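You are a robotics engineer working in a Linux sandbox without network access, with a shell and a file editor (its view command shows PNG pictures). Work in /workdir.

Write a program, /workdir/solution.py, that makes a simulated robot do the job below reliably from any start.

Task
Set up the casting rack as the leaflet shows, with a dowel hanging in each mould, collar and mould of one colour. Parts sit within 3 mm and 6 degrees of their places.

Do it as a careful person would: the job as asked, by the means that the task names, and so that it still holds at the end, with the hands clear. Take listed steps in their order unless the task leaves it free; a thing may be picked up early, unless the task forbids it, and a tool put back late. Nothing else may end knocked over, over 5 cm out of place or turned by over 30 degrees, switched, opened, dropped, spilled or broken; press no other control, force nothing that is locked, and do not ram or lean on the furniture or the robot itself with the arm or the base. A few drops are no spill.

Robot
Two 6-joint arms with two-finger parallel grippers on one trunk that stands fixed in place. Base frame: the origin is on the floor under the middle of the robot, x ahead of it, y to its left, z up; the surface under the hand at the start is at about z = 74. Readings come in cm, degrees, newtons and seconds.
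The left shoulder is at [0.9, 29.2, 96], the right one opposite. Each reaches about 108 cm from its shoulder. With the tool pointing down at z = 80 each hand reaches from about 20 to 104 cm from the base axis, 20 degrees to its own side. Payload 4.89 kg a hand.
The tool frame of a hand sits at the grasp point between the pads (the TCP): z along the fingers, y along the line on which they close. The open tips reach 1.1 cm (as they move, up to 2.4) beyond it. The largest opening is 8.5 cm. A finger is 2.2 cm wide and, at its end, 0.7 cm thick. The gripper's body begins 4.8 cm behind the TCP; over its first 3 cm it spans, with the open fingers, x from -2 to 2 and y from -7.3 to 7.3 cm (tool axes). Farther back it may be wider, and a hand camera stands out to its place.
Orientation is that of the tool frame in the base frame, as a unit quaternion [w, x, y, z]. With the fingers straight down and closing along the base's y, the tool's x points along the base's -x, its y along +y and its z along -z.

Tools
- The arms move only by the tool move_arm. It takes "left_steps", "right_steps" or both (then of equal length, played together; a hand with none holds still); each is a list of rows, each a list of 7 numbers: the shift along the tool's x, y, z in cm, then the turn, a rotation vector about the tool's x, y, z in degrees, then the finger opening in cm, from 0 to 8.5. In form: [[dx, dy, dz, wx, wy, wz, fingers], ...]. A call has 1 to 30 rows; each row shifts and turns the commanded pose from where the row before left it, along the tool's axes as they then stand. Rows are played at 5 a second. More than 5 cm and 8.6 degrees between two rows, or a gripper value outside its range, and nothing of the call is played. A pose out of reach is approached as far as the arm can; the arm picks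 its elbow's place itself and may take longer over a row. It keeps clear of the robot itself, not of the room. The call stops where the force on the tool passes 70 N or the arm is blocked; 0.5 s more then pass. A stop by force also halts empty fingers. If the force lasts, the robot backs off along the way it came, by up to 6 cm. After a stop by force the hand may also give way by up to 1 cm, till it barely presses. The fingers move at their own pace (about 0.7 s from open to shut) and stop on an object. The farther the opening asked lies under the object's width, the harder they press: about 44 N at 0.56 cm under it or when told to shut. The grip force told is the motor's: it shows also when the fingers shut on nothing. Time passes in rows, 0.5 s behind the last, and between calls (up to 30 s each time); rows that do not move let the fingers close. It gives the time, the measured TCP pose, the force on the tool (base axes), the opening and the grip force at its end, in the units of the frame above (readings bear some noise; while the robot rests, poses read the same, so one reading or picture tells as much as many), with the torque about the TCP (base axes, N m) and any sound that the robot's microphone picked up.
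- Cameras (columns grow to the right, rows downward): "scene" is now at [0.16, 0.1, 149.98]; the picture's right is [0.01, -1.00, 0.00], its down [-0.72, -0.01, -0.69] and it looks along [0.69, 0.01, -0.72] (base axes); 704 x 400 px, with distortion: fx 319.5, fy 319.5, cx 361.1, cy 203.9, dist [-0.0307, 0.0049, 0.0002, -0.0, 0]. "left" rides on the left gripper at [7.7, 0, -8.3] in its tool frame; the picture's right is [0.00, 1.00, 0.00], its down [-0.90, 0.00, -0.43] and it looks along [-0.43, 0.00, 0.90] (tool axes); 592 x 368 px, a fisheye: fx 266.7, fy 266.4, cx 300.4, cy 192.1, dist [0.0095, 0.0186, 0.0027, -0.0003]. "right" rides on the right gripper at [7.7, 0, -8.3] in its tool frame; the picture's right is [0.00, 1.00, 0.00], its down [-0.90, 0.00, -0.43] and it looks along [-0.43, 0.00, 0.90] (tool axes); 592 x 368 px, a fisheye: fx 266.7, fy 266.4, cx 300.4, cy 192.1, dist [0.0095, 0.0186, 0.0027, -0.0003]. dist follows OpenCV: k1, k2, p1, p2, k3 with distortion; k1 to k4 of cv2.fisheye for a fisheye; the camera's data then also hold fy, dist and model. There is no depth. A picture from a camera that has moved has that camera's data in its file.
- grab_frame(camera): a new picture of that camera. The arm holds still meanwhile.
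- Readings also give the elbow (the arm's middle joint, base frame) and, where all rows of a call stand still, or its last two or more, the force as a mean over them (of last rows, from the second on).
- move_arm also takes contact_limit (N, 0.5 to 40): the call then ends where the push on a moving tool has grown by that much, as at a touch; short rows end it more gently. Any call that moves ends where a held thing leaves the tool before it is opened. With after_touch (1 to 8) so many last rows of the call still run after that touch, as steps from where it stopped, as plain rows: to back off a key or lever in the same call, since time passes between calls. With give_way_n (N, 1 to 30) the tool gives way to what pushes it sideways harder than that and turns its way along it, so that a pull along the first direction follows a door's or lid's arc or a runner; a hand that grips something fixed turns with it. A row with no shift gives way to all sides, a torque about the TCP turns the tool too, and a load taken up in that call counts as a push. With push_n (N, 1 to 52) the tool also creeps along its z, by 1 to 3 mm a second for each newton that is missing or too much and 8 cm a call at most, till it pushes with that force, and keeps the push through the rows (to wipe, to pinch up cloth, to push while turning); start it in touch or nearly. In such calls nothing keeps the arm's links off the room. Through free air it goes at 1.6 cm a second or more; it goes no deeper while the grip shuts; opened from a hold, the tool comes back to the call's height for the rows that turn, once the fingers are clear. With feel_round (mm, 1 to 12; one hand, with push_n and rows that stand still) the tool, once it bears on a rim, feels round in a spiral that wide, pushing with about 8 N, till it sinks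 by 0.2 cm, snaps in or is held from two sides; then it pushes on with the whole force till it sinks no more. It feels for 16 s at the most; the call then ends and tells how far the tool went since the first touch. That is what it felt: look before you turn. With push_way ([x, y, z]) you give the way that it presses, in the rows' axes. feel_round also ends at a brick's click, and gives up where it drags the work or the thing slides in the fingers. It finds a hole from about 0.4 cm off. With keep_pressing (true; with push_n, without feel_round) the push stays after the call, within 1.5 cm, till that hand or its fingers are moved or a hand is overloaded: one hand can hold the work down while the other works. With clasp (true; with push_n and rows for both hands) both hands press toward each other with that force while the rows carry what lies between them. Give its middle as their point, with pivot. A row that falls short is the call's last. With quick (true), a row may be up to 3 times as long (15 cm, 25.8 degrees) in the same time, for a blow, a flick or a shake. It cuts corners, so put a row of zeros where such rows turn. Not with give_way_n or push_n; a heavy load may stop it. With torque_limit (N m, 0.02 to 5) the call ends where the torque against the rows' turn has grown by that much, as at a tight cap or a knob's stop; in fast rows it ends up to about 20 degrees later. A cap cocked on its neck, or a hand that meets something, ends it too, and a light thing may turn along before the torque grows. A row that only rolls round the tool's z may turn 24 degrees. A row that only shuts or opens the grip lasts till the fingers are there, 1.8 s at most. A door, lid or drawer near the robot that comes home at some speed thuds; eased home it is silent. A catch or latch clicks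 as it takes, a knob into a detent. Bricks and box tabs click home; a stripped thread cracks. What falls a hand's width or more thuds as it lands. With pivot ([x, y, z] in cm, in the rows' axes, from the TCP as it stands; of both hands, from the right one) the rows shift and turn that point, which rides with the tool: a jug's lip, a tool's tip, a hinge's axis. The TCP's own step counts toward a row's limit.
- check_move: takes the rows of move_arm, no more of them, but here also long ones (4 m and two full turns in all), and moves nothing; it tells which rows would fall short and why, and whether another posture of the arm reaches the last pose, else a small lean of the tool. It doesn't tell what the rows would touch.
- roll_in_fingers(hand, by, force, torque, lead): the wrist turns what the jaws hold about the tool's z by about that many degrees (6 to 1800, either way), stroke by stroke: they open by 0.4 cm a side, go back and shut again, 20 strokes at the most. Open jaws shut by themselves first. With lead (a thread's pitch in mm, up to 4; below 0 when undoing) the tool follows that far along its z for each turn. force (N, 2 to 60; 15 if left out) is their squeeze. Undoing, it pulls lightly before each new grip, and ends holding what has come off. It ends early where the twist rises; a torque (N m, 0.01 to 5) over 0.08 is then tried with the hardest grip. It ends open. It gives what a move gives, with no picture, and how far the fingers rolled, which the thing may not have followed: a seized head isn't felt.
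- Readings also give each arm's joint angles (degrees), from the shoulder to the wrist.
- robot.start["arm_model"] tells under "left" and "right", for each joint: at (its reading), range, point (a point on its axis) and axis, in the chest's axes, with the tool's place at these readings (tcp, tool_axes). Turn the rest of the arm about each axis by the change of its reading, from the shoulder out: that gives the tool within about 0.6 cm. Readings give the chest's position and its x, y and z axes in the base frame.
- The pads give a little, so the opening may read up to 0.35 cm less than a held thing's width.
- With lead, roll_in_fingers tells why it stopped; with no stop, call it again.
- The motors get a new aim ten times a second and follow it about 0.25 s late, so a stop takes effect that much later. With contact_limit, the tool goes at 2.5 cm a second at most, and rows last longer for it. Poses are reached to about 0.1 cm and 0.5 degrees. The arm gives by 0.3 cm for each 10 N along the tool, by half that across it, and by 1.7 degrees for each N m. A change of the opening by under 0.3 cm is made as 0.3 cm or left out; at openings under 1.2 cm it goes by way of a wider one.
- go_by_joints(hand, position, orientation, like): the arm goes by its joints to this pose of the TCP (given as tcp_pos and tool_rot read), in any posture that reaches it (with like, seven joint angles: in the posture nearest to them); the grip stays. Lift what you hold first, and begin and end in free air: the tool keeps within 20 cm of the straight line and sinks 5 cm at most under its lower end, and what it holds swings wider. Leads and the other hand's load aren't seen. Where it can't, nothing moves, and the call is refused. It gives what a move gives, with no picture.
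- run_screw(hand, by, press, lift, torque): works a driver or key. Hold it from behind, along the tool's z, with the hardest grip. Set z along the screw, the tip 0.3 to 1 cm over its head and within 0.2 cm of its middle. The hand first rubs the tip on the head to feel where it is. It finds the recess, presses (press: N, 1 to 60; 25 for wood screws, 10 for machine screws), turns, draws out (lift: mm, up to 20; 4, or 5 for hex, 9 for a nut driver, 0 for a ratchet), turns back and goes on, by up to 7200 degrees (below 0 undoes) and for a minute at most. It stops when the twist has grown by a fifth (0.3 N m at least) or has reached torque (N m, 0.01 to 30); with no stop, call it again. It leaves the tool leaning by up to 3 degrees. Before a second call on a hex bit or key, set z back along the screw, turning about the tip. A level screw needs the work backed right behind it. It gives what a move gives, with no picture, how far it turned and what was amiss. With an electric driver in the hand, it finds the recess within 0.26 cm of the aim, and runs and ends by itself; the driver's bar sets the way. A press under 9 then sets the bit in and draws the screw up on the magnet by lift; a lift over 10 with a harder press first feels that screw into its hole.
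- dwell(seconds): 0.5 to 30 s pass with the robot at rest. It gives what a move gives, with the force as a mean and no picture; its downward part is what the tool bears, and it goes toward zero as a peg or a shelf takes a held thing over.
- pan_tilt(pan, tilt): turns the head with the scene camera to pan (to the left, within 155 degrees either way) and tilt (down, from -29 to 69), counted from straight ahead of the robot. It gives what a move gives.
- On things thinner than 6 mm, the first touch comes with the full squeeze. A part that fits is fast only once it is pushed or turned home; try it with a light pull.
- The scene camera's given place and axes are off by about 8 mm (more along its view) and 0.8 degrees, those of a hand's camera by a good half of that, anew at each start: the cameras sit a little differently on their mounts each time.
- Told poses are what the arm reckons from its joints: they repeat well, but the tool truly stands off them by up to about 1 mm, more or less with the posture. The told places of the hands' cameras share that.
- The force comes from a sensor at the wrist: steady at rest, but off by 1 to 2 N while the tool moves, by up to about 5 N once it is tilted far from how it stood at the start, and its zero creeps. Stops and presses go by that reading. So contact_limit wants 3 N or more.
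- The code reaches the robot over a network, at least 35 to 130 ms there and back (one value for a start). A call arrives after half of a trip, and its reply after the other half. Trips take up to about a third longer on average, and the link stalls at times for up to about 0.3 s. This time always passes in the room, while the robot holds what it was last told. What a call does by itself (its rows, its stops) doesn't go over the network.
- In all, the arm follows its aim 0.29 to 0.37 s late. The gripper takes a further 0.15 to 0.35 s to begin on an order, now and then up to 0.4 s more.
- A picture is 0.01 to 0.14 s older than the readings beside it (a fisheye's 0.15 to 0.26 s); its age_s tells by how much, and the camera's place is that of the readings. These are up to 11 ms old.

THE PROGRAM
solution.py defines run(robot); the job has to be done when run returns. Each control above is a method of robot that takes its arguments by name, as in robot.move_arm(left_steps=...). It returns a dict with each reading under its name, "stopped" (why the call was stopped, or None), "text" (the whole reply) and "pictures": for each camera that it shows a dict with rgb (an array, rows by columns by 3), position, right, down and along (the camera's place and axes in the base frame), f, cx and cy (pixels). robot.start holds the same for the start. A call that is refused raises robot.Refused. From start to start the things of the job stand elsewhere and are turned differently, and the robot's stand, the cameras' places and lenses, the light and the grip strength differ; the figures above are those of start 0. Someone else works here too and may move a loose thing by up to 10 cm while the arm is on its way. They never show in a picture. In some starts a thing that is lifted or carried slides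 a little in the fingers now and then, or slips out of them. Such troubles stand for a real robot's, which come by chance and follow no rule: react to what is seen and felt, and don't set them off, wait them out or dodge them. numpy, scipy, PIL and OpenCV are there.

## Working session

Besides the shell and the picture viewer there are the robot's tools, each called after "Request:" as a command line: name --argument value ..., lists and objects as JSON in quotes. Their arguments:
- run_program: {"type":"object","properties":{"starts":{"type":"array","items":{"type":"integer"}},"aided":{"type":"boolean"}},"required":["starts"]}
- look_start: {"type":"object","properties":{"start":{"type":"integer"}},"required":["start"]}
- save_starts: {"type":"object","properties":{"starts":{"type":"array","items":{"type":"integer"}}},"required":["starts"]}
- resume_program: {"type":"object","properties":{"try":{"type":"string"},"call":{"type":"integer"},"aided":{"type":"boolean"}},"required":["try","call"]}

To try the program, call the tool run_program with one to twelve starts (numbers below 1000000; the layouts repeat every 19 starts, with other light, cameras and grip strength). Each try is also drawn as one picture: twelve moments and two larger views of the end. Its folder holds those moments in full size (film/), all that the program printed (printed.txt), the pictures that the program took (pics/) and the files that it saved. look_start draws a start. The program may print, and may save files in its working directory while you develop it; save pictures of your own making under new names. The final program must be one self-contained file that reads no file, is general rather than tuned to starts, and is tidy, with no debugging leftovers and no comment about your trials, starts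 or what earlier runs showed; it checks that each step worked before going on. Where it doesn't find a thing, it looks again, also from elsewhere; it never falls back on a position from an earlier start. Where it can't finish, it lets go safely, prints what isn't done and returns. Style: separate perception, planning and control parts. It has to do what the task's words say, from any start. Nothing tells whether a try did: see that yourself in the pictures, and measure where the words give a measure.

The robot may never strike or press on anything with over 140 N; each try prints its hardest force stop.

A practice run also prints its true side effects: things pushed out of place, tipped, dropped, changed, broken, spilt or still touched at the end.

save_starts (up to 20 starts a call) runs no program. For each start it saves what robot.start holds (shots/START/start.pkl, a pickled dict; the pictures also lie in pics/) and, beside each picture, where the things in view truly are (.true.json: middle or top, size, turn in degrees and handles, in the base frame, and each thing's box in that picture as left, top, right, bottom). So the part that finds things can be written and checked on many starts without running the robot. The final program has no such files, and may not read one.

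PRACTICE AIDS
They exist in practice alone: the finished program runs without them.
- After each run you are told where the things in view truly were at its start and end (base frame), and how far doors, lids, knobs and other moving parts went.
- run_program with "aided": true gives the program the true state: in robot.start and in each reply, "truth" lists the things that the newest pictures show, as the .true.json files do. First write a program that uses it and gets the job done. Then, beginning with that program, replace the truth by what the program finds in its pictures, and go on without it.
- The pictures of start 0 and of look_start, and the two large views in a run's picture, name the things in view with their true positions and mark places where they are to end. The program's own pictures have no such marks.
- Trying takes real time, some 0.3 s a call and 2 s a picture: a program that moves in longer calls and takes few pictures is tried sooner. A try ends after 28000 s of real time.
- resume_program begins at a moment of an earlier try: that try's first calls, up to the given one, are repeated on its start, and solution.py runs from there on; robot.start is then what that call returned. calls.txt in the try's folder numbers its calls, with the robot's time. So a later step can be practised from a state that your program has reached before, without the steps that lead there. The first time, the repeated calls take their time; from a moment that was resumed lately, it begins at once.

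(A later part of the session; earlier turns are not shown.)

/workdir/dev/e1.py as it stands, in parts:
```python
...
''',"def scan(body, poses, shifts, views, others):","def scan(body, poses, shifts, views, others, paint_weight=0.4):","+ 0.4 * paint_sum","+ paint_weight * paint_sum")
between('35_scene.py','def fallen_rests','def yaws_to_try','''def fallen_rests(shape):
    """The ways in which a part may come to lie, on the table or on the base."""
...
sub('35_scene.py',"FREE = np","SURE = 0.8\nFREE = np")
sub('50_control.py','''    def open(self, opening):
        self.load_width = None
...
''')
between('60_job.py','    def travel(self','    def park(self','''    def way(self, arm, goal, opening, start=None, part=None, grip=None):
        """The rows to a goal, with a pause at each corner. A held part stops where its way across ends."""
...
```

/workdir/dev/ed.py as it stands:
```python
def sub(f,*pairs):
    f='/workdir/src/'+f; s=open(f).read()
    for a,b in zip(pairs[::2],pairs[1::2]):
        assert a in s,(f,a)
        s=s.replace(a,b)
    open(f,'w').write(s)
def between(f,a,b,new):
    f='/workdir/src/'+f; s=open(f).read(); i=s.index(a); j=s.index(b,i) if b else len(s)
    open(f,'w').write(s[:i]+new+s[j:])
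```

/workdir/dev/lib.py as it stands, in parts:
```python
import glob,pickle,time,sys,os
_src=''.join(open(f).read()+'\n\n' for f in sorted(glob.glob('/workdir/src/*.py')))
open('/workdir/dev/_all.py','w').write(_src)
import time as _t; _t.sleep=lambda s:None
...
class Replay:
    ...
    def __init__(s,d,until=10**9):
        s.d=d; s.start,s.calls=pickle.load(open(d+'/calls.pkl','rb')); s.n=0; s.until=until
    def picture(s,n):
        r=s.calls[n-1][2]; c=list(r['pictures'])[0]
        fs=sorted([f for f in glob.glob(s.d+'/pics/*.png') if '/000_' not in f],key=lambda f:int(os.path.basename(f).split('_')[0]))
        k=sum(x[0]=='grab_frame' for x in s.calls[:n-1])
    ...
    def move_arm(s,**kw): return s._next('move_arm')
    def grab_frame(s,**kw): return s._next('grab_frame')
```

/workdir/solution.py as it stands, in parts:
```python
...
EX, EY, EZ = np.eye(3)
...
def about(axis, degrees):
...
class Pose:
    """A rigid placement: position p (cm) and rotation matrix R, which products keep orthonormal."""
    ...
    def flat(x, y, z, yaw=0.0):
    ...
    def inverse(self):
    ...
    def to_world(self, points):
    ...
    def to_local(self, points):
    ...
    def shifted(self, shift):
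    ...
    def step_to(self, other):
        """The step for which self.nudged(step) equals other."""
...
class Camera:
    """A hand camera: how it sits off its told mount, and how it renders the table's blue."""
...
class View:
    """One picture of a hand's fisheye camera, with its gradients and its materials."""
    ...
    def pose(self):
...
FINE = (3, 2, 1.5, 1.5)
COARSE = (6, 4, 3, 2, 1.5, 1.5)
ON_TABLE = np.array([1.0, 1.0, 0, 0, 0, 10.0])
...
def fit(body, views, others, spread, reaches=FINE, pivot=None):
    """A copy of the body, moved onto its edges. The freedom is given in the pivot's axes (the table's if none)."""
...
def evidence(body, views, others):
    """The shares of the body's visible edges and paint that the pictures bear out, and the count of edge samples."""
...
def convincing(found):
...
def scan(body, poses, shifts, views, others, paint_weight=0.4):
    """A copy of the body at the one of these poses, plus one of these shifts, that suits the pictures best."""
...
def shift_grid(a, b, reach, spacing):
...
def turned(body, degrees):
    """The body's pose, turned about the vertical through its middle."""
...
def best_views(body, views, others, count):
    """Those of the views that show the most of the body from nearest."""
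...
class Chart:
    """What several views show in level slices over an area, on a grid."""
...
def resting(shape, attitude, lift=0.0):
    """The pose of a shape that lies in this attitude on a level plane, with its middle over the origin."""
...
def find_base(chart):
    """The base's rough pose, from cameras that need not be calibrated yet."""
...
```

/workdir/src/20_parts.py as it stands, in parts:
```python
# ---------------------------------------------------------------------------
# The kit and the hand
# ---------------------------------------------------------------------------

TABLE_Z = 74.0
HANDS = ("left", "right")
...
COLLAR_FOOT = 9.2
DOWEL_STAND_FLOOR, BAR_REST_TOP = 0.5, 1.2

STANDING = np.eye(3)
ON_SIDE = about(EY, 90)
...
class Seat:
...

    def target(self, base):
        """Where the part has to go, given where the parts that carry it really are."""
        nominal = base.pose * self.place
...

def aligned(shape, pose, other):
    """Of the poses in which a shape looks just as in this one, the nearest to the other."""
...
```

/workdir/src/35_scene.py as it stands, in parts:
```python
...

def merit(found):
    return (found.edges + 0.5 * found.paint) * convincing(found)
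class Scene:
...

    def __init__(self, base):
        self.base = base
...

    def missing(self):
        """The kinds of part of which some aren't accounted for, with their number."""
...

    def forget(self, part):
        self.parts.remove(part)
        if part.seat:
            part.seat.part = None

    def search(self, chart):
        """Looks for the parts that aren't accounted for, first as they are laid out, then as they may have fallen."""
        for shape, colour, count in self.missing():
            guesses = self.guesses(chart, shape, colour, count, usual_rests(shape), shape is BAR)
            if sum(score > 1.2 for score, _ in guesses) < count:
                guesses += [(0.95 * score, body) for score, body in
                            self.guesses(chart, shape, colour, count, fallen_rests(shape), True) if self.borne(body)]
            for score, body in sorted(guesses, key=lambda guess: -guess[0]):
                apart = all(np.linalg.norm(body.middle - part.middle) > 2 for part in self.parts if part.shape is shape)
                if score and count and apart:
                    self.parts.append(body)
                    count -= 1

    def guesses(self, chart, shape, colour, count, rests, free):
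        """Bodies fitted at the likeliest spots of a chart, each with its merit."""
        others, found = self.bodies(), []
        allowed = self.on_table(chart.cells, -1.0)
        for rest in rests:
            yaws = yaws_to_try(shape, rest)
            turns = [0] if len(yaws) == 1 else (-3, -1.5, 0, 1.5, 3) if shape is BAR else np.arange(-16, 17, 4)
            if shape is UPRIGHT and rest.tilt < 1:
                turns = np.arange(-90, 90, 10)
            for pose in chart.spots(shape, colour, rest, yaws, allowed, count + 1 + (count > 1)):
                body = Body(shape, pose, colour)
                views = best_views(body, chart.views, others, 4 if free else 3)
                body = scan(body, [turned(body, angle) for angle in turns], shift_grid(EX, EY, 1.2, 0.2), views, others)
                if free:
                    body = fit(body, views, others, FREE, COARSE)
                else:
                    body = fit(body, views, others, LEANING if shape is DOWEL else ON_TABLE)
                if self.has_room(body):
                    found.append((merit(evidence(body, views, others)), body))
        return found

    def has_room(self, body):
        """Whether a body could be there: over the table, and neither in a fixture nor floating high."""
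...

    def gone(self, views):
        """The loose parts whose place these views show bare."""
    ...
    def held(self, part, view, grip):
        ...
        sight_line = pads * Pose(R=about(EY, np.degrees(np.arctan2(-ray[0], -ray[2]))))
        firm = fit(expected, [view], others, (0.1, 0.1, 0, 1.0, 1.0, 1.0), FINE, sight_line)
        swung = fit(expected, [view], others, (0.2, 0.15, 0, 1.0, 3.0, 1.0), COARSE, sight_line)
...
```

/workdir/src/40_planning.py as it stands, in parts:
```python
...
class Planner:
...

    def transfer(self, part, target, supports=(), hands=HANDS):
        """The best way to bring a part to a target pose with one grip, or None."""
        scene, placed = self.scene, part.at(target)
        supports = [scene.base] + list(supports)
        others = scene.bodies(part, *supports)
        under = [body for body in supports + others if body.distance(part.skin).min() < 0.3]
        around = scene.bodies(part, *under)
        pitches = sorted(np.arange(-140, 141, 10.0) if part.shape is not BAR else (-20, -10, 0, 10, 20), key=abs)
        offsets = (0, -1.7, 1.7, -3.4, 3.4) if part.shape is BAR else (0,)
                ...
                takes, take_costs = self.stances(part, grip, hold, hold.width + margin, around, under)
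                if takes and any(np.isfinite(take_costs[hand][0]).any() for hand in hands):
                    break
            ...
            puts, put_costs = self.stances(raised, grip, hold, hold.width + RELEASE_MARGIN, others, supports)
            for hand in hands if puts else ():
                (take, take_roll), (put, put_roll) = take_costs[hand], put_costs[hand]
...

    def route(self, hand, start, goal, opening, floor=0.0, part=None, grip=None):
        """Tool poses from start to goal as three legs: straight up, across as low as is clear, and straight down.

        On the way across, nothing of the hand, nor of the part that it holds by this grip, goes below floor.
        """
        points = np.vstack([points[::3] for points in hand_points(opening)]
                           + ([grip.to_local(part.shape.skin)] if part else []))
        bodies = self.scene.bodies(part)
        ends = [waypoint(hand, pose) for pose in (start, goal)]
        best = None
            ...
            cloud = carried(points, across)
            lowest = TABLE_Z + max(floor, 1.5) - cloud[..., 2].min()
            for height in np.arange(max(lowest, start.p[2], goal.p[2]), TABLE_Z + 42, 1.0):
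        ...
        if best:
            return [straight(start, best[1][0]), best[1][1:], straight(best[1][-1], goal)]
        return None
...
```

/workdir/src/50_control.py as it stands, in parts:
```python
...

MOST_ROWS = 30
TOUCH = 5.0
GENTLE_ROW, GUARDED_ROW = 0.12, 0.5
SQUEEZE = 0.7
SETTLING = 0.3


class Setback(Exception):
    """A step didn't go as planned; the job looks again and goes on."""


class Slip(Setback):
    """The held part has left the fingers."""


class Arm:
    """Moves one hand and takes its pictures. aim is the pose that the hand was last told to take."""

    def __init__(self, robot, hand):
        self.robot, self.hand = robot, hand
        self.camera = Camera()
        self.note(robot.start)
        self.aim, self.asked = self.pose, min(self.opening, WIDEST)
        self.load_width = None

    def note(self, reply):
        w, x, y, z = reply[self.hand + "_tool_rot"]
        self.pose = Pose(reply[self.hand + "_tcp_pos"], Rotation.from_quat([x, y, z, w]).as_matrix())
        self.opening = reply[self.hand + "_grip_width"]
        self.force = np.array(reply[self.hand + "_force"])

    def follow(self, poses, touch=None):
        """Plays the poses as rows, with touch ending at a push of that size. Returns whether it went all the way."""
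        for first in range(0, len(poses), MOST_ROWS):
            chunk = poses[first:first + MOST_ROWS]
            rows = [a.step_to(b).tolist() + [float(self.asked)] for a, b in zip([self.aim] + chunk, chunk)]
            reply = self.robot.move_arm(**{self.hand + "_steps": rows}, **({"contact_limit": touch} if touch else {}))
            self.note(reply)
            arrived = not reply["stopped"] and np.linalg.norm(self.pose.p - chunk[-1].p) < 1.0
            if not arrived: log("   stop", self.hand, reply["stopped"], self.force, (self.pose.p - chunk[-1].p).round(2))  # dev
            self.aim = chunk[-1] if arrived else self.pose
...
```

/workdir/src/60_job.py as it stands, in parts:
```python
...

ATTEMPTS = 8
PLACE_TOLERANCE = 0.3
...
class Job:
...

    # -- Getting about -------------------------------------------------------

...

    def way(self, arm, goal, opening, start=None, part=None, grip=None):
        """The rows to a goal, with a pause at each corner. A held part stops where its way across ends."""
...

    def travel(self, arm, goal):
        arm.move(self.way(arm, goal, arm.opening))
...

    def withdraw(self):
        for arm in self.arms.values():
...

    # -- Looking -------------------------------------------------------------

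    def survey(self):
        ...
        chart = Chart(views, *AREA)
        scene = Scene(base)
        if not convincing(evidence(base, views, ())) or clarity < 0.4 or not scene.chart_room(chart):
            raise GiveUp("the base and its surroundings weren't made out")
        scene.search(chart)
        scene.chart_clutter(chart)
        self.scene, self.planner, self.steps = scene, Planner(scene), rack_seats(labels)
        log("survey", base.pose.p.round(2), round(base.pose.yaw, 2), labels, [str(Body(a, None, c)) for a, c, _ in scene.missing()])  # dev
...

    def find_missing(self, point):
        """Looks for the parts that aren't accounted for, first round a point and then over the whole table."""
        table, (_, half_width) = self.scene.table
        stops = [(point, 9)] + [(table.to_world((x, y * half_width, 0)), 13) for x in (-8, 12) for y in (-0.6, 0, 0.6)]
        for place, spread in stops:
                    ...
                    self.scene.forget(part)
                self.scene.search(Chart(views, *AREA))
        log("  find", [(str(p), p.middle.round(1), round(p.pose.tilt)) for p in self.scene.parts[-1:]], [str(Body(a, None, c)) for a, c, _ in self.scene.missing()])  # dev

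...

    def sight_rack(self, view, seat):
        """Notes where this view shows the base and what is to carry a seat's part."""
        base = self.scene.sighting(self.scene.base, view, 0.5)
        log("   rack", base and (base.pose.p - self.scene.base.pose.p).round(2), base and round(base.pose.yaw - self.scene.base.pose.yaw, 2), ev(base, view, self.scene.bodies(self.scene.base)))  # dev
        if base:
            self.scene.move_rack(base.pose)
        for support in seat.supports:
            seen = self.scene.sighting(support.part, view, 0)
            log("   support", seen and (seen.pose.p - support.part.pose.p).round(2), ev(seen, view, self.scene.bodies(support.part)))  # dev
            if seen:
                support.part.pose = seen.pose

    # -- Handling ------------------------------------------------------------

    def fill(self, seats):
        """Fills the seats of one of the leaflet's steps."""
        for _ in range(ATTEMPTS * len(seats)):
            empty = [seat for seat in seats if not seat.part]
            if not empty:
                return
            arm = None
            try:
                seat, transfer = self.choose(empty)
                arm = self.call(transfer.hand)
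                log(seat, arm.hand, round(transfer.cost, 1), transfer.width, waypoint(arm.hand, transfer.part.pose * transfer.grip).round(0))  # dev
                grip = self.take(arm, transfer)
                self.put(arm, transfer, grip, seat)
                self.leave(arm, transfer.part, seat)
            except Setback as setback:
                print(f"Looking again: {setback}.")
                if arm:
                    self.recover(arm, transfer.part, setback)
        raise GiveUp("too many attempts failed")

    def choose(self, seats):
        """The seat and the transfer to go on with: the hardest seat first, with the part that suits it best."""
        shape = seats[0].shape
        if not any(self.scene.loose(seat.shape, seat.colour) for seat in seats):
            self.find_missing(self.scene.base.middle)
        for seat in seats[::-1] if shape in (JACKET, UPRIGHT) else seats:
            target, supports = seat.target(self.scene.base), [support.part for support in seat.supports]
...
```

```bash
cd /workdir; python3 - <<'E'
import sys; sys.path.insert(0,'dev')
from ed import *
sub('35_scene.py','firm = fit(expected, [view], others, (0.1, 0.1, 0, 1.0, 1.0, 1.0), FINE, sight_line)',
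'''lean = 1.0 if part.shape is DOWEL or not expected.standing else 0.2
        firm = fit(expected, [view], others, (0.05, 0.1, 0, 1.0, lean, 1.0), FINE, sight_line)''')
sub('20_parts.py','''def aligned(shape''','''class Spot:
    """A place on the table where a part is set down for a while."""

    supports = ()

    def __init__(self, pose, depth=0.5):
        self.pose, self.depth = pose, depth

    def target(self, base):
        return self.pose


def aligned(shape''','''    def target(self, base):
        """Where the part has to go''','''    def holds(self, body, base):
        """Whether a body sits in this seat."""
        if (body.shape, body.colour) != (self.shape, self.colour):
            return False
        nominal = base.pose * self.place
        step = nominal.step_to(aligned(self.shape, body.pose, nominal))
        off = np.linalg.norm(body.middle - nominal.to_world(self.shape.middle))
        return off < PLACE_TOLERANCE + SIGHT_ERROR and np.linalg.norm(step[3:]) < TURN_TOLERANCE

    def target(self, base):
        """Where the part has to go''',
'''DOWEL_STAND_FLOOR, BAR_REST_TOP = 0.5, 1.2
''','''DOWEL_STAND_FLOOR, STAND_TOP, BAR_REST_TOP = 0.5, 3.5, 1.2
PLACE_TOLERANCE, TURN_TOLERANCE, SIGHT_ERROR = 0.3, 6.0, 0.15
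''')
between('35_scene.py','    def __init__(self, base):','    def missing(','''    def __init__(self, base, steps):
        self.base, self.steps = base, steps
        self.parts = []
        self.fixtures = []
        self.table = None
        self.clutter = None
        self.last_loss = base.middle

    def bodies(self, *left_out):
        return [body for body in [self.base] + self.parts + self.fixtures if body not in left_out]

    def loose(self, shape, colour):
        return [part for part in self.parts if (part.shape, part.colour, part.seat) == (shape, colour, None)]

    def due_seats(self):
        """The empty seats of the first of the leaflet's steps that isn't complete."""
        empty = [[seat for seat in seats if not seat.part] for seats in self.steps]
        return next(filter(None, empty), [])

''')
between('35_scene.py','    def forget(','    def guesses(','''    def forget(self, part):
        self.parts.remove(part)
        self.last_loss = part.middle
        if part.seat:
            part.seat.part = None

    def settle(self):
        """Gives each empty seat the loose part that sits in it, if any."""
        for seat in itertools.chain(*self.steps):
            for part in self.loose(seat.shape, seat.colour):
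                if not seat.part and seat.holds(part, self.base):
                    part.seat, seat.part = seat, part

    def search(self, chart):
        """Looks for the parts that aren't accounted for: in their seats, as laid out, and as they may have fallen."""
        for shape, colour, count in self.missing():
            guesses = self.guesses(chart, shape, colour, count, usual_rests(shape), shape is BAR)
            if sum(score > 1.2 for score, _ in guesses) < count:
                guesses += [(0.95 * score, body) for score, body in self.seat_guesses(chart.views, shape, colour)
                            + self.guesses(chart, shape, colour, count, fallen_rests(shape), True) if self.borne(body)]
            for score, body in sorted(guesses, key=lambda guess: -guess[0]):
                apart = all(np.linalg.norm(body.middle - part.middle) > 2 for part in self.parts if part.shape is shape)
                if score and count and apart:
                    self.parts.append(right_way_up(body))
                    count -= 1
        self.settle()

    def seat_guesses(self, views, shape, colour):
        """Bodies fitted in and on the seats for this shape, each with its merit."""
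        others, found = self.bodies(), []
        for seat in itertools.chain(*self.steps):
            if seat.shape is shape and not seat.part:
                for share in (0, 0.5, 1):
                    body = Body(shape, (self.base.pose * seat.place).shifted(share * seat.depth * EZ), colour)
                    near = best_views(body, views, others, 4)
                    body = fit(body, near, others, FREE, COARSE if share else FINE)
                    found.append((merit(evidence(body, near, others)), body))
        return found

''')
sub('35_scene.py','''def merit(found):''','''def right_way_up(body):
    """The body with its z upward, if it is one that is the same either way."""
    if body.shape in (JACKET, BAR) and body.pose.tilt > 90:
        return body.at(body.pose * Pose(2 * body.shape.middle, ON_HEAD))
    return body


def merit(found):''')

between('50_control.py','MOST_ROWS = 30',None,'''MOST_ROWS = 30
TOUCH, PUSH, FEEL_WIDTH = 5.0, 8.0, 5.0
GENTLE_ROW, GUARDED_ROW = 0.12, 0.5
SQUEEZE = 0.7
SETTLING = 0.3


class Setback(Exception):
    """A step didn't go as planned; the job looks again and goes on."""


class Load:
    """A part in a hand: its width there, the tool's pose in its frame, and where it was taken from."""

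    def __init__(self, part, width, grip):
        self.part, self.width, self.grip = part, width, grip
        self.origin = Spot(part.pose, STAND_TOP - DOWEL_STAND_FLOOR)


class Arm:
    """Moves one hand and takes its pictures. aim is the pose that the hand was last told to take."""

    def __init__(self, robot, hand):
        self.robot, self.hand = robot, hand
        self.camera = Camera()
        self.load = self.dropped = None
        self.note(robot.start)
        self.aim, self.asked = self.pose, min(self.opening, WIDEST)

    def note(self, reply):
        w, x, y, z = reply[self.hand + "_tool_rot"]
        self.pose = Pose(reply[self.hand + "_tcp_pos"], Rotation.from_quat([x, y, z, w]).as_matrix())
        self.opening = reply[self.hand + "_grip_width"]
        self.force = np.array(reply[self.hand + "_force"])  # dev

    def play(self, poses, **options):
        """Plays poses as the rows of one call. Returns whether the hand got to the last one."""
        rows = [a.step_to(b).tolist() + [float(self.asked)] for a, b in zip([self.aim] + poses, poses)]
        try:
            reply = self.robot.move_arm(**{self.hand + "_steps": rows}, **options)
        except self.robot.Refused as refusal:
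            raise Setback(f"a move was refused ({refusal})") from refusal
        self.note(reply)
        arrived = not reply["stopped"] and "push_n" not in options and np.linalg.norm(self.pose.p - poses[-1].p) < 1.0
        if not arrived: log("   stop", self.hand, (reply["stopped"] or reply["text"])[:400 if "push_n" in options else 110], self.force, (self.pose.p - poses[-1].p).round(2))  # dev
        self.aim = poses[-1] if arrived else self.pose
        if self.load:
            part = self.load.part
            part.pose = self.aim * self.load.grip.inverse()
            if self.opening < self.load.width - SQUEEZE + 0.12:
                self.load, self.dropped = None, part
                raise Setback(f"the {part} slipped out of the fingers")
        return arrived

    def follow(self, poses, touch=None):
        """Follows poses, with touch ending at a push of that size. Returns whether the hand went all the way."""
        options = {"contact_limit": touch} if touch else {}
        return all(self.play(poses[first:first + MOST_ROWS], **options) for first in range(0, len(poses), MOST_ROWS))

    def move(self, poses, touch=None):
        if not self.follow(poses, touch):
            raise Setback(f"the {self.hand} arm was stopped on its way")

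    def feel_down(self):
        """Feels round on the rim that the held part bears on, until the part sinks in."""
        self.play([self.aim] * 2, push_n=PUSH, feel_round=FEEL_WIDTH, push_way=(-EZ @ self.aim.R).tolist())

    def open(self, opening, then=()):
        """Sets the fingers' opening, and then follows these poses."""
        self.load, self.asked = None, min(opening, WIDEST)
        self.move([self.aim] * 2 + list(then))

    def close_on(self, width):
        """Shuts the fingers on a part of this width. Returns whether they hold such a one."""
        self.asked = width - SQUEEZE
        self.follow([self.aim] * 2)
        log("   grip", width, self.opening, self.force)  # dev
        return -0.5 < self.opening - width < 0.3

    def look(self):
        time.sleep(SETTLING)
        picture = self.robot.grab_frame(camera=self.hand)["pictures"][self.hand]
        view = View(picture, self.camera, self.opening)
        self.aim = view.tool
        return view
''')

sub('40_planning.py','''        scene, placed = self.scene, part.at(target)
        supports = [scene.base] + list(supports)
        others = scene.bodies(part, *supports)
''','''        scene, placed = self.scene, part.at(target)
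        supports = [scene.base] + list(supports)
        others = scene.bodies(part, *supports)
        if gaps(placed.skin, [body for body in others if not body.seat]).min() < 0.2:
            return None
''','''    # -----------------------------------------------------------------------
    # Paths
''','''    def next_move(self, seats):
        """The place and the transfer to go on with, or None.

        A part goes straight to its seat if it can. Else what lies in the way is moved aside, or else the part itself
        is set down anew for a better grip.
        """
        scene, wanted = self.scene, []
        for seat in seats[::-1] if seats[0].shape in (JACKET, UPRIGHT) else seats:
            parts, supports = scene.loose(seat.shape, seat.colour), [support.part for support in seat.supports]
            if all(supports):
                transfers = [self.transfer(part, seat.target(scene.base), supports) for part in parts]
                if any(transfers):
                    return seat, min(filter(None, transfers), key=lambda transfer: transfer.cost)
                wanted += parts
        places = np.vstack([(scene.base.pose * seat.place).to_world(seat.shape.skin) for seat in seats])
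        strays = [part for part in scene.parts if not part.seat and part.distance(places).min() < 3.0]
        for part in dict.fromkeys(strays + wanted) if wanted else ():
            for spot in self.free_spots(part):
                transfer = self.transfer(part, spot.pose)
                if transfer:
                    return spot, transfer
        return None

    def free_spots(self, part):
        """Places on the table where a part has room: standing where it can, then lying."""
        scene, shape = self.scene, part.shape
        cells = shift_grid(EX, EY, 30, 2) + (scene.base.pose.p[0] - 6, 0, TABLE_Z)
        attitudes = [(STANDING, np.arange(0, 180, 45) if shape.period else [0])] * (shape is not DOWEL)
        attitudes += [(ON_SIDE, np.arange(0, 360, 45))] * (shape is not BAR)
        for attitude, yaws in attitudes:
            for yaw in yaws:
                rest = Pose(R=about(EZ, yaw)) * resting(shape, attitude)
                points = cells[:, None] + rest.to_world(shape.skin[::len(shape.skin) // 24])
                room = np.minimum(gaps(points, scene.bodies(part), 8.0), scene.clutter.distance(points)).min(1)
                worth = room - 0.04 * np.linalg.norm(cells - part.middle, axis=1)
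                fits = np.flatnonzero((room > 1.0) & scene.on_table(points, 5.0).all(1))
                for cell in fits[np.argsort(-worth[fits])][:12:6]:
                    yield Spot(rest.shifted(cells[cell]))

    def unloading(self, hand, load):
        """A spot for a held part and the twist to set it down with, or None."""
        part, hold = load.part, Hold(0, load.width, 0)
        for spot in itertools.chain(filter(None, [load.origin]), self.free_spots(part)):
            options, costs = self.stances(part.at(spot.pose), load.grip, hold, load.width + RELEASE_MARGIN,
                                          self.scene.bodies(part, self.scene.base), [self.scene.base])
            if options and np.isfinite(costs[hand][0]).any():
                return spot, options[costs[hand][0].argmin()][0]
        return None

    # -----------------------------------------------------------------------
    # Paths
''','def transfer(self, part, target, supports=(), hands=HANDS):','def transfer(self, part, target, supports=()):',
'for hand in hands):','for hand in HANDS):','for hand in hands if puts','for hand in HANDS if puts')

between('60_job.py','ATTEMPTS = 8','    # -- Getting about','''MOST_SETBACKS = 24
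LOOK_HEIGHT = 2.0
NUDGES = 0.2 * np.array([(0, 0, 0), (0, 0, 0), (1, 0, 0), (-1, 0, 0), (0, 1, 0), (0, -1, 0)])


class GiveUp(Exception):
    """The job can't be finished."""


class Job:
    """Works through the leaflet; after any setback it frees the hands, looks again and goes on."""

    def __init__(self, robot):
        self.arms = {hand: Arm(robot, hand) for hand in HANDS}
        self.scene = self.planner = None

    def do(self):
        for _ in range(MOST_SETBACKS):
            try:
                if not self.scene:
                    self.survey()
                self.free_hands()
                self.find_missing()
                while self.scene.due_seats():
                    checkpoint(self)  # dev
                    self.advance()
                self.inspect()
                return
            except Setback as setback:
                print(f"Looking again: {setback}.")
        raise GiveUp("too many attempts failed")

    def finish(self):
        """Leaves the hands empty and clear, whatever came before."""
        for _ in range(4):
            try:
                if self.scene:
                    self.free_hands()
                for arm in self.arms.values():
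                    self.park(arm)
                return
            except Setback as setback:
                print(f"While withdrawing: {setback}.")

    def undone(self):
        if not self.scene:
            return ["every step"]
        return [str(seat) for seat in itertools.chain(*self.scene.steps) if not seat.part]

''')
between('60_job.py','    def way(','    def travel','''    def way(self, arm, goal, opening, start=None):
        """The rows to a goal, with a pause at each corner."""
        legs = self.planner.route(arm.hand, start or arm.aim, goal, opening, arm.load)
        if not legs:
            raise Setback("there is no clear way")
        return [pose for leg in legs if leg for pose in leg + [leg[-1]] * (1 + (len(leg) > 1))]

''')
between('60_job.py','    def withdraw(','    # -- Looking','')
sub('40_planning.py','def route(self, hand, start, goal, opening, floor=0.0, part=None, grip=None):','def route(self, hand, start, goal, opening, load):',
'''        """Tool poses from start to goal as three legs: straight up, across as low as is clear, and straight down.

        On the way across, nothing of the hand, nor of the part that it holds by this grip, goes below floor.
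        """''','''        """Tool poses from start to goal as legs: straight up, across, and straight down; or None.

        An empty hand crosses above all the parts. A loaded one crosses as low as is clear, and stays at that height.
        """''','([grip.to_local(part.shape.skin)] if part else []))','([load.grip.to_local(load.part.shape.skin)] if load else []))',
'bodies = self.scene.bodies(part)\n        ends','bodies = self.scene.bodies(load and load.part)\n        ends',
'max(floor, 1.5)','(1.5 if load else TRAVEL_HEIGHT)','straight(best[1][-1], goal)]','[] if load else straight(best[1][-1], goal)]')
sub('60_job.py','''        scene = Scene(base)
''','''        scene = Scene(base, rack_seats(labels))
''','self.scene, self.planner, self.steps = scene, Planner(scene), rack_seats(labels)','self.scene, self.planner = scene, Planner(scene)',
'raise GiveUp("the base and its surroundings weren\'t made out")','raise Setback("the base and its surroundings weren\'t made out")',
'''    def find_missing(self, point):
        """Looks for the parts that aren't accounted for, first round a point and then over the whole table."""''',
'''    def find_missing(self):
        """Looks for the parts that aren't accounted for, first where one was lost and then over the whole table."""''',
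'''        stops = [(point, 9)] + [(table.to_world((x, y * half_width, 0)), 13) for x in (-8, 12) for y in (-0.6, 0, 0.6)]''',
'''        stops = [(self.scene.last_loss, 9)]
        stops += [(table.to_world((x, y * half_width, 0)), 13) for x in (-8, 12) for y in (0, -0.6, 0.6)]''',
'''                self.scene.search(Chart(views, *AREA))
        log(''','''                self.scene.search(Chart(views, *AREA))
                log(''')
between('60_job.py','    def sight_rack(',None,'''    def sight_rack(self, view, seat):
        """Notes where this view shows the base and what is to carry a seat's part."""
        base = self.scene.sighting(self.scene.base, view, 0.5) or self.scene.base_anew([view])
        log("   rack", base and (base.pose.p - self.scene.base.pose.p).round(2), base and round(base.pose.yaw - self.scene.base.pose.yaw, 2), ev(base, view, self.scene.bodies(self.scene.base)))  # dev
        if base:
            self.scene.move_rack(base.pose)
        for support in seat.supports:
            seen = self.scene.sighting(support.part, view, 0)
            log("   support", seen and (seen.pose.p - support.part.pose.p).round(2), ev(seen, view, self.scene.bodies(support.part)))  # dev
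            if seen:
                support.part.pose = seen.pose

    def inspect(self):
        """Looks the finished rack over."""
        views = self.look_around(self.scene.base.middle - 6 * EX, 14)
        amiss = self.scene.unseated(views)
        for part in amiss:
            self.scene.forget(part)
        if amiss:
            raise Setback(f"the {amiss[0]} no longer shows in its place")

    # -- Handling ------------------------------------------------------------

    def advance(self):
        """Brings one part to its seat, or a step nearer to it."""
        seats = self.scene.due_seats()
        move = self.planner.next_move(seats)
        if not move:
            raise GiveUp(f"no {seats[0]} was found in reach")
        place, transfer = move
        arm = self.call(transfer.hand)
        log(transfer.part, isinstance(place, Spot) and place.pose.p.round(0), arm.hand, round(transfer.cost, 1), transfer.width, waypoint(arm.hand, transfer.part.pose * transfer.grip).round(0), round(transfer.shortfall, 2))  # dev
        self.take(arm, transfer)
        self.put(arm, place, transfer.twist, transfer.shortfall)
        if isinstance(place, Spot):
            raise Setback(f"the {transfer.part} had to be set down on the way")

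    def take(self, arm, transfer):
        """Closes the fingers on a part."""
        part = transfer.part
        tool = part.pose * transfer.grip
        tips = tool.to_world(pad_corners(transfer.width))[:, 2].min()
        over = part.skin[:, 2].max() + 1.5 - tips
        hover = tool.shifted(max(TABLE_Z + TRAVEL_HEIGHT - tips, over) * upward(tool))
        arm.open(transfer.opening, self.way(arm, hover, transfer.opening))
        self.confirm(arm, part, 1.2)
        tool = part.pose * transfer.grip
        above, near = [tool.shifted(height * upward(tool)) for height in (over, 0.4)]
        arm.move(straight(arm.aim, above, 1.0) + straight(above, near, GUARDED_ROW) + straight(near, tool, GENTLE_ROW),
                 TOUCH)
        self.confirm(arm, part, 0.6)
        tool = Pose((part.pose * transfer.grip).p, arm.aim.R)
        if np.linalg.norm(tool.p - arm.aim.p) > 0.1:
            arm.follow(straight(arm.aim, tool, GENTLE_ROW), TOUCH)
        if not arm.close_on(transfer.width):
            self.scene.forget(part)
            raise Setback(f"the {part} wasn't gripped")
        grip = part.pose.inverse() * arm.aim
        arm.load = Load(part, transfer.width, grip * Pose((0, grip.to_local(transfer.grip.p)[1], 0)))

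    def put(self, arm, place, twist, shortfall=0.0):
        """Carries the held part to a seat or a spot, lowers it in by sight and touch, and lets go of it."""
        part = arm.load.part
        target = place.target(self.scene.base) * Pose.flat(0, 0, 0, twist)
        drawn = arm.aim.shifted((3.6 if part.shape is DOWEL and part.standing else 1.0) * upward(arm.aim))
        hover = (target * arm.load.grip).shifted((place.depth + LOOK_HEIGHT) * EZ)
        arm.move(straight(arm.aim, drawn, 0.6) + self.way(arm, hover, arm.opening, drawn))
        for nudge in NUDGES:
            goal = self.line_up(arm, place).shifted(nudge)
            if self.lower(arm, goal, place.depth, shortfall):
                return self.leave(arm, place, shortfall)
            arm.move(straight(arm.aim, goal.shifted((place.depth + LOOK_HEIGHT) * EZ), 1.0))
        raise Setback(f"the {part} didn't go in")

    def line_up(self, arm, place):
        """Brings the held part over its place, as the camera shows both. Returns the tool's pose at that place."""
        load, part = arm.load, arm.load.part
        for _ in range(4):
            view = arm.look()
            seen = self.scene.held(part, view, load.grip)
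            if not seen:
                raise Setback(f"the {part} doesn't show between the fingers")
            log("   held", load.grip.inverse().step_to(view.tool.inverse() * seen.pose).round(2), ev(seen, view, self.scene.bodies(part)))  # dev
            part.pose, load.grip = seen.pose, seen.pose.inverse() * view.tool
            if isinstance(place, Seat):
                self.sight_rack(view, place)
            target = aligned(part.shape, place.target(self.scene.base), part.pose)
            over = target.shifted((place.depth + LOOK_HEIGHT) * EZ)
            errors = np.abs(over.to_world(part.shape.skin) - part.skin).max(0)
            log("   error", errors.round(2))  # dev
            if errors[:2].max() < 0.8 and errors[2] < 4.0:
                break
            arm.move(self.way(arm, over * load.grip, arm.opening) if errors[:2].max() > 3.0
                     else straight(arm.aim, over * load.grip, 1.0), TOUCH)
        return target * load.grip

    def lower(self, arm, goal, depth, shortfall):
        """Lowers the held part until it bears, feeling round if that is on a rim. Returns whether it went all the way."""
        def sink(poses):
            for end, row in ((depth - 0.4, GENTLE_ROW), (0.4, GUARDED_ROW), (-0.4, GENTLE_ROW)):
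                end = goal.shifted(max(end, shortfall - 0.4) * EZ)
                if end.p[2] < poses[-1].p[2]:
                    poses += straight(poses[-1], end, row)
            arm.follow(poses, TOUCH)
            log("   lowered", round(arm.pose.p[2] - goal.p[2], 2), arm.force)  # dev
            return arm.pose.p[2] - goal.p[2] < 0.3 + shortfall

        over = goal.shifted((max(depth, shortfall) + 0.4) * EZ)
        if sink(straight(arm.aim, over, GUARDED_ROW) + [over]):
            return True
        if arm.load.part.shape is BAR or abs(arm.pose.p[2] - goal.p[2] - depth) > 0.8:
            return False
        arm.feel_down()
        goal = goal.shifted((arm.aim.p - goal.p) * (1, 1, 0))
        return arm.aim.p[2] - goal.p[2] < depth - 0.3 and sink([arm.aim])

    def leave(self, arm, place, shortfall):
        """Lets go of the held part, and checks that it sits in its place."""
        part, scene = arm.load.part, self.scene
        part.pose = aligned(part.shape, place.target(scene.base), part.pose)
        tips = arm.aim.to_world(pad_corners(arm.opening))[:, 2].min()
        clear = arm.aim.shifted((part.skin[:, 2].max() + shortfall + 2.5 - tips) * EZ)
        arm.open(arm.load.width + RELEASE_MARGIN, straight(arm.aim, clear, 1.0))
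        view = arm.look()
        if isinstance(place, Seat):
            self.sight_rack(view, place)
        seen = scene.sighting(part, view, 0.5)
        log("   verify", seen and (seen.pose.p - place.target(scene.base).p).round(2), ev(seen, view, scene.bodies(part)))  # dev
        if not seen or isinstance(place, Seat) and not place.holds(seen, scene.base):
            scene.forget(part)
            raise Setback(f"the {part} doesn't sit in its place")
        part.pose = seen.pose
        scene.settle()

    def free_hands(self):
        """Sets down what a hand still holds, and raises the hands over the parts."""
        for arm in self.arms.values():
            if arm.load:
                self.unload(arm)
            if arm.dropped:
                self.scene.forget(arm.dropped)
                arm.dropped = None
            lack = TABLE_Z + TRAVEL_HEIGHT + 2.5 - arm.aim.p[2]
            if lack > 0:
                arm.open(max(arm.opening + 1.0, arm.asked), straight(arm.aim, arm.aim.shifted(lack * upward(arm.aim)), 1.0))

    def unload(self, arm):
        """Puts the held part back or on a free spot; failing that, lowers it where it is until it bears."""
        load = arm.load
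        way_out = load.tries < 3 and self.planner.unloading(arm.hand, load)
        load.origin, load.tries = None, load.tries + 1
        if way_out:
            return self.put(arm, *way_out)
        drop = load.part.skin[:, 2].min() - TABLE_Z + 0.5
        arm.follow(straight(arm.aim, arm.aim.shifted(-drop * EZ), GUARDED_ROW / 2), TOUCH)
        arm.dropped = load.part
        arm.open(load.width + RELEASE_MARGIN)


def run(robot):
    job = Job(robot)
    try:
        job.do()
    except GiveUp as reason:
        print(f"Stopped: {reason}.")
    job.finish()
    undone = job.undone()
    print("Not done: " + ", ".join(undone) + "." if undone else "The rack is set up.")
''')
sub('50_control.py','''STAND_TOP - DOWEL_STAND_FLOOR)
''','''STAND_TOP - DOWEL_STAND_FLOOR)
        self.tries = 0
''')
sub('35_scene.py','''    def gone(self, views):''','''    def base_anew(self, views):
        """The base as these views show it, wherever that is; else None."""
        rough = find_base(Chart(views, *AREA))
        if not rough:
            return None
        others = [part for part in self.parts if not part.seat]
        base = scan(rough, [turned(rough, angle) for angle in range(-3, 4)], shift_grid(EX, EY, 2.0, 0.2), views, others)
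        base = fit(base, views, others, ON_TABLE, COARSE)
        return base if evidence(base, views, others).edges > SURE - 0.1 else None

    def unseated(self, views):
        """The parts that these views no longer show in their seats."""
        amiss = []
        for part in self.parts:
            others = self.bodies(part)
            seen = fit(part, views, others, LEANING if part.shape is DOWEL else ON_TABLE)
            found = evidence(seen, views, others)
            log("   inspect", part, np.round(found, 2), (seen.middle - (self.base.pose * part.seat.place).to_world(part.shape.middle)).round(2), round(seen.pose.tilt, 1))  # dev
            if found.count >= 40 and not (convincing(found) and part.seat.holds(seen, self.base)):
                amiss.append(part)
        return amiss

    def gone(self, views):''')
E
cat > dev/hook.py <<'E'


# ---- development hook ----
import pickle as _pickle, time as _time, traceback as _traceback, io as _io, os as _os, json as _json
_CALLS = []
_OPT = _json.loads('''@OPT@''')
_SHAPES = {s.name: s for s in (BASE, LEVEL, JACKET, MOULD, UPRIGHT, BAR, DOWEL, LEAFLET)}
_BASE = [0]


def log(*a):
    print(f"[{len(_CALLS)}]", *a)


def ev(body, view, others):
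    if not body:
        return None
    e = evidence(body, [view], others)
    return f"e{e.edges:.2f} p{e.paint:.2f} n{e.count}"


def _freeze(x, memo):
    if isinstance(x, Shape) and x.name in _SHAPES:
        return ("shape", x.name)
    if isinstance(x, (list, tuple)):
        return (type(x).__name__, [_freeze(y, memo) for y in x])
    if type(x).__name__ in ("Scene", "Body", "Pose", "Seat", "Shape", "Box", "Rod", "Clutter", "Camera"):
        if id(x) in memo:
            return ("ref", id(x))
        memo[id(x)] = 1
        return ("obj", (id(x), type(x).__name__, {k: _freeze(v, memo) for k, v in x.__dict__.items()}))
    return ("raw", x)


def _thaw(t, memo):
    k, v = t
    if k == "shape":
        return _SHAPES[v]
    if k in ("list", "tuple"):
        return (list if k == "list" else tuple)(_thaw(y, memo) for y in v)
    if k == "ref":
        return memo[v]
    if k == "obj":
        x = memo[v[0]] = object.__new__(globals()[v[1]])
        x.__dict__.update({a: _thaw(b, memo) for a, b in v[2].items()})
        return x
    return v


def checkpoint(job):
    import gzip
    state = [job.scene] + [[a.camera, a.aim, a.asked] for a in job.arms.values()]
    _pickle.dump(_freeze(state, {}), gzip.open(f"state{len(_CALLS)}.gz", "wb", 1))


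def _restore(job, path):
    import gzip
    state = _thaw(_pickle.load(gzip.open(path)), {})
    job.scene, job.planner = state[0], Planner(state[0])
    for a, (a.camera, a.aim, a.asked) in zip(job.arms.values(), state[1:]):
        pass


class _Recorder:
    def __init__(self, robot):
        self._robot, self.start, self.Refused = robot, robot.start, robot.Refused

    def __getattr__(self, name):
        def call(**kw):
            t = _time.time()
            reply = getattr(self._robot, name)(**kw)
            kept = dict(reply, real=_time.time() - t)
            kept["pictures"] = {c: {k: v for k, v in p.items() if k != "rgb"} for c, p in reply.get("pictures", {}).items()}
            _CALLS.append((name, kw, kept))
            if name == "grab_frame":
                cv2.imwrite(f"c{len(_CALLS)}.png", np.asarray(reply["pictures"][kw["camera"]]["rgb"])[..., ::-1])
            return reply
        return call


_init, _due = Job.__init__, Scene.due_seats


def _new_init(self, robot):
    _init(self, robot)
    if _OPT.get("state"):
        _restore(self, _OPT["state"])


def _new_due(self):
    empty = [[s for s in seats if not s.part] for k, seats in enumerate(self.steps) if k not in _OPT.get("skip", [])]
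    return next(filter(None, empty), [])


Job.__init__, Scene.due_seats = _new_init, _new_due
if _OPT.get("skip"):
    Job.inspect = lambda self: None
exec(_OPT.get("exec", ""))
_run = run


def run(robot):
    t = _time.time()
    try:
        _run(_Recorder(robot))
    except Exception:
        print(_traceback.format_exc())
    finally:
        _pickle.dump((dict({k: v for k, v in robot.start.items() if k != "pictures"}, opt=_OPT), _CALLS), open("calls.pkl", "wb"))
        print("real time", round(_time.time() - t), "cpu", round(_time.process_time()), "calls", len(_CALLS))
E
cat > build.py <<'E'
import glob,sys,json
dev='--dev' in sys.argv
parts=[open(f).read().rstrip('\n')+'\n' for f in sorted(glob.glob('/workdir/src/*.py'))]
src='\n\n'.join(parts)
if dev:
    opt=dict(eval('dict('+(sys.argv[2] if len(sys.argv)>2 else '')+')'))
    src+=open('/workdir/dev/hook.py').read().replace("_json.loads('''@OPT@''')",repr(opt))
else: src=''.join(l for l in src.splitlines(True) if not l.rstrip().endswith('# dev'))
open('/workdir/solution.py','w').write(src)
compile(src,'solution.py','exec'); print(len(src.splitlines()),'lines')
E
python3 build.py --dev 'skip=[0,1,2]'; python3 -m pyflakes solution.py 2>&1 | head
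```

```text
1981 lines
python3.13: No module named pyflakes
```

```bash
cd /workdir; python3 - <<'E'
s=open('dev/lib.py').read()
s=s.replace("open('/workdir/dev/_all.py','w')","_src+=open('/workdir/dev/hook.py').read().replace(\"_json.loads('''@OPT@''')\",'{}')+'\\ndef checkpoint(job): pass\\n'\nopen('/workdir/dev/_all.py','w')")
s=s.replace("s.n=0; s.until=until","s.n=0; s.until=until; _OPT.clear(); _OPT.update(s.start.get('opt',{})); exec(_OPT.get('exec',''),globals())")
s=s.replace("        fs=sorted(","        if os.path.exists(f'{s.d}/c{n}.png'): return c,dict(r['pictures'][c],rgb=cv2.imread(f'{s.d}/c{n}.png')[...,::-1].copy())\n        fs=sorted(")
open('dev/lib.py','w').write(s)
E
```

```text
(no output)
```

Request:
run_program --starts '[0]'

```text
start 0: the program ran to its end; ended at 416 s after 139 calls; force stops 0; side effects: none; picture: runs/009_start0/film.png
truly, at the start (base frame, cm): casting rack base middle [75.8, -8.8, 75.1], turned -89.0 degrees; round spirit level middle [69.4, -34.6, 74.9], turned 159.0 degrees; mould jacket middle [71.7, 20.9, 75.7], turned 26.0 degrees; silicone mould middle [79.3, -38.8, 76.4], turned -175.0 degrees; collared dowel middle [94.2, -37.8, 80.4], turned 77.0 degrees; mould jacket middle [62.6, 33.1, 75.7], turned -4.0 degrees; silicone mould middle [65.4, -27.7, 76.4], turned -34.0 degrees; collared dowel middle [93.5, -41.7, 80.4], turned 77.0 degrees; mould jacket middle [58.7, 14.6, 75.7], turned 39.0 degrees; silicone mould middle [69.9, -43.9, 76.4], turned 109.0 degrees; collared dowel middle [96.2, -29.5, 80.4], turned 77.0 degrees; mould jacket middle [62.9, 23.3, 75.7], turned 38.0 degrees; silicone mould middle [57.8, -11.9, 76.4], turned 102.0 degrees; collared dowel middle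 [95.0, -33.5, 80.4], turned 77.0 degrees; rack upright middle [83.4, 16.0, 80.0], turned -98.0 degrees; rack upright middle [75.5, 14.7, 80.0], turned -77.0 degrees
truly, at the end (base frame, cm): casting rack base middle [75.6, -9.2, 75.1], turned -90.0 degrees; round spirit level middle [69.4, -34.6, 74.9], turned 159.0 degrees; mould jacket middle [71.7, 20.9, 75.7], turned 26.0 degrees; silicone mould middle [79.3, -38.8, 76.4], turned -175.0 degrees; collared dowel middle [75.6, 3.3, 83.0], turned 106.0 degrees; mould jacket middle [62.6, 33.1, 75.7], turned -4.0 degrees; silicone mould middle [65.4, -27.7, 76.4], turned -34.0 degrees; collared dowel middle [75.6, -3.5, 83.0], turned 118.0 degrees; mould jacket middle [58.7, 14.6, 75.7], turned 39.0 degrees; silicone mould middle [69.9, -43.9, 76.4], turned 109.0 degrees; collared dowel middle [75.6, -10.3, 83.0], turned 90.0 degrees; mould jacket middle [62.9, 23.3, 75.7], turned 38.0 degrees; silicone mould middle [57.8, -11.9, 76.4], turned 102.0 degrees; collared dowel middle [75.6, -17.1, 83.0], turned 92.0 degrees; rack upright middle [75.6, 8.8, 80.7], turned -90.0 degrees; rack upright middle [75.6, -22.6, 80.7], turned -90.0 degrees
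18]    lowered 0.3 [-0.9  0.4  1.4]
[120]    scores [1.   0.95 0.91 0.93]
[120]    held [ 0.03  0.02 -0.    0.13 -0.19 -0.  ] e0.93 p0.97 n72
[120]    rack [0.01 0.01 0.  ] 0.03 e0.96 p0.98 n170
[120]    support [ 0.11 -0.    0.  ] e0.90 p0.98 n123
[120]    error [0.06 0.11 0.07]
[121]    stop right stopped in row 12 (right hand): the force on the tool changed by as much as was asked; the commanded pose now  [0.1 0.7 1.2] [-0.   -0.02  8.96]
[121]    lowered 9.25 [0.1 0.7 1.2]
[122]    stop right t: 369.5
left_tcp_pos: [51.96, 47.9, 103.98]
left_tool_rot: [-0.002, -0.001, 1.0, 0.0]
left_force: [-0.1, 0.3, 0.2]
left_mean force: [0.01, 0.26, 0.12]
left_moment: [-0.02, 0.02, -0.04]
left_grip_width: 2.68
left_finger_force: 0.1
left_joint angles: [-24.1, -4.6, 0.0, 109.6, 104.8, 90.1, -24.0]
left_elbow: [3.23, 39.99, 138.42]
right_tcp_pos: [74.93, -10.42, 97.98]
right_tool_rot: [0.138, -0.603,  [ 1.2 -0.8  8.9] [-0.36  0.46 -0.12]
[124]    scores [0.83 0.87 0.83 0.83]
[124]    held [-0.01 -0.36  0.12 -2.3   0.2  -0.01] e0.85 p0.97 n72
[124]    rack [ 0. -0.  0.] -0.01 e0.96 p0.97 n173
[124]    support [-0.02  0.06  0.  ] e0.88 p0.98 n115
[124]    error [0.28 0.41 0.29]
[125]    stop right stopped in row 30 (right hand): the force on the tool changed by as much as was asked; the commanded pose now  [-1.2 -0.4  2.4] [ 0.01 -0.02  0.12]
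[125]    lowered 0.29 [-1.2 -0.4  2.4]
[127]    rack [0.02 0.02 0.  ] 0.03 e0.97 p0.97 n133
[127]    support [0. 0. 0.] e0.81 p0.97 n92
[127]    verify [-0.03 -0.09  0.  ] e0.92 p0.97 n57
[127] teal dowel False right 0.5 1.78 [ 95. -33.  86.   0.  11.  -1.] 0.0
[129]    seen [ 0.28 -0.07  0.  ] e0.70 p0.85 n90
[131]    seen [0.01 0.04 0.  ] e0.77 p0.97 n92
[132]    grip 1.78 1.76 [0.4 0.4 0.9]
[134]    scores [0.88 0.83 0.79 0.79]
[134]    held [ 0.04 -0.07 -0.   -0.23 -0.23  0.  ] e0.81 p0.85 n72
[134]    rack [-0.01 -0.09  0.  ] -0.01 e0.95 p0.98 n219
[134]    support [-0.02 -0.01  0.  ] e0.89 p0.99 n168
[134]    error [0.12 0.09 0.04]
[136]    stop right stopped in row 5 (right hand): the force on the tool changed by as much as was asked; the commanded pose now l [-1.2  1.1  2. ] [0.06 0.02 0.65]
[136]    lowered 0.25 [-1.2  1.1  2. ]
[138]    rack [0.02 0.02 0.  ] -0.01 e0.97 p0.98 n232
[138]    support [ 0.   -0.04  0.  ] e0.91 p0.98 n155
[138]    verify [ 0.25  0.03 -0.  ] e0.86 p0.85 n77
Not done: spirit level, jacket, jacket, jacket, jacket, purple mould, yellow mould, pink mould, teal mould.
real time 675 cpu 30 calls 139
```

```bash
ls /workdir/runs
```

```text
002_start1
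003_start1
004_start1
005_start0
005_start1
005_start2
005_start3
005_start4
005_start5
006_start0
007_start0
008_start0
009_start0
```

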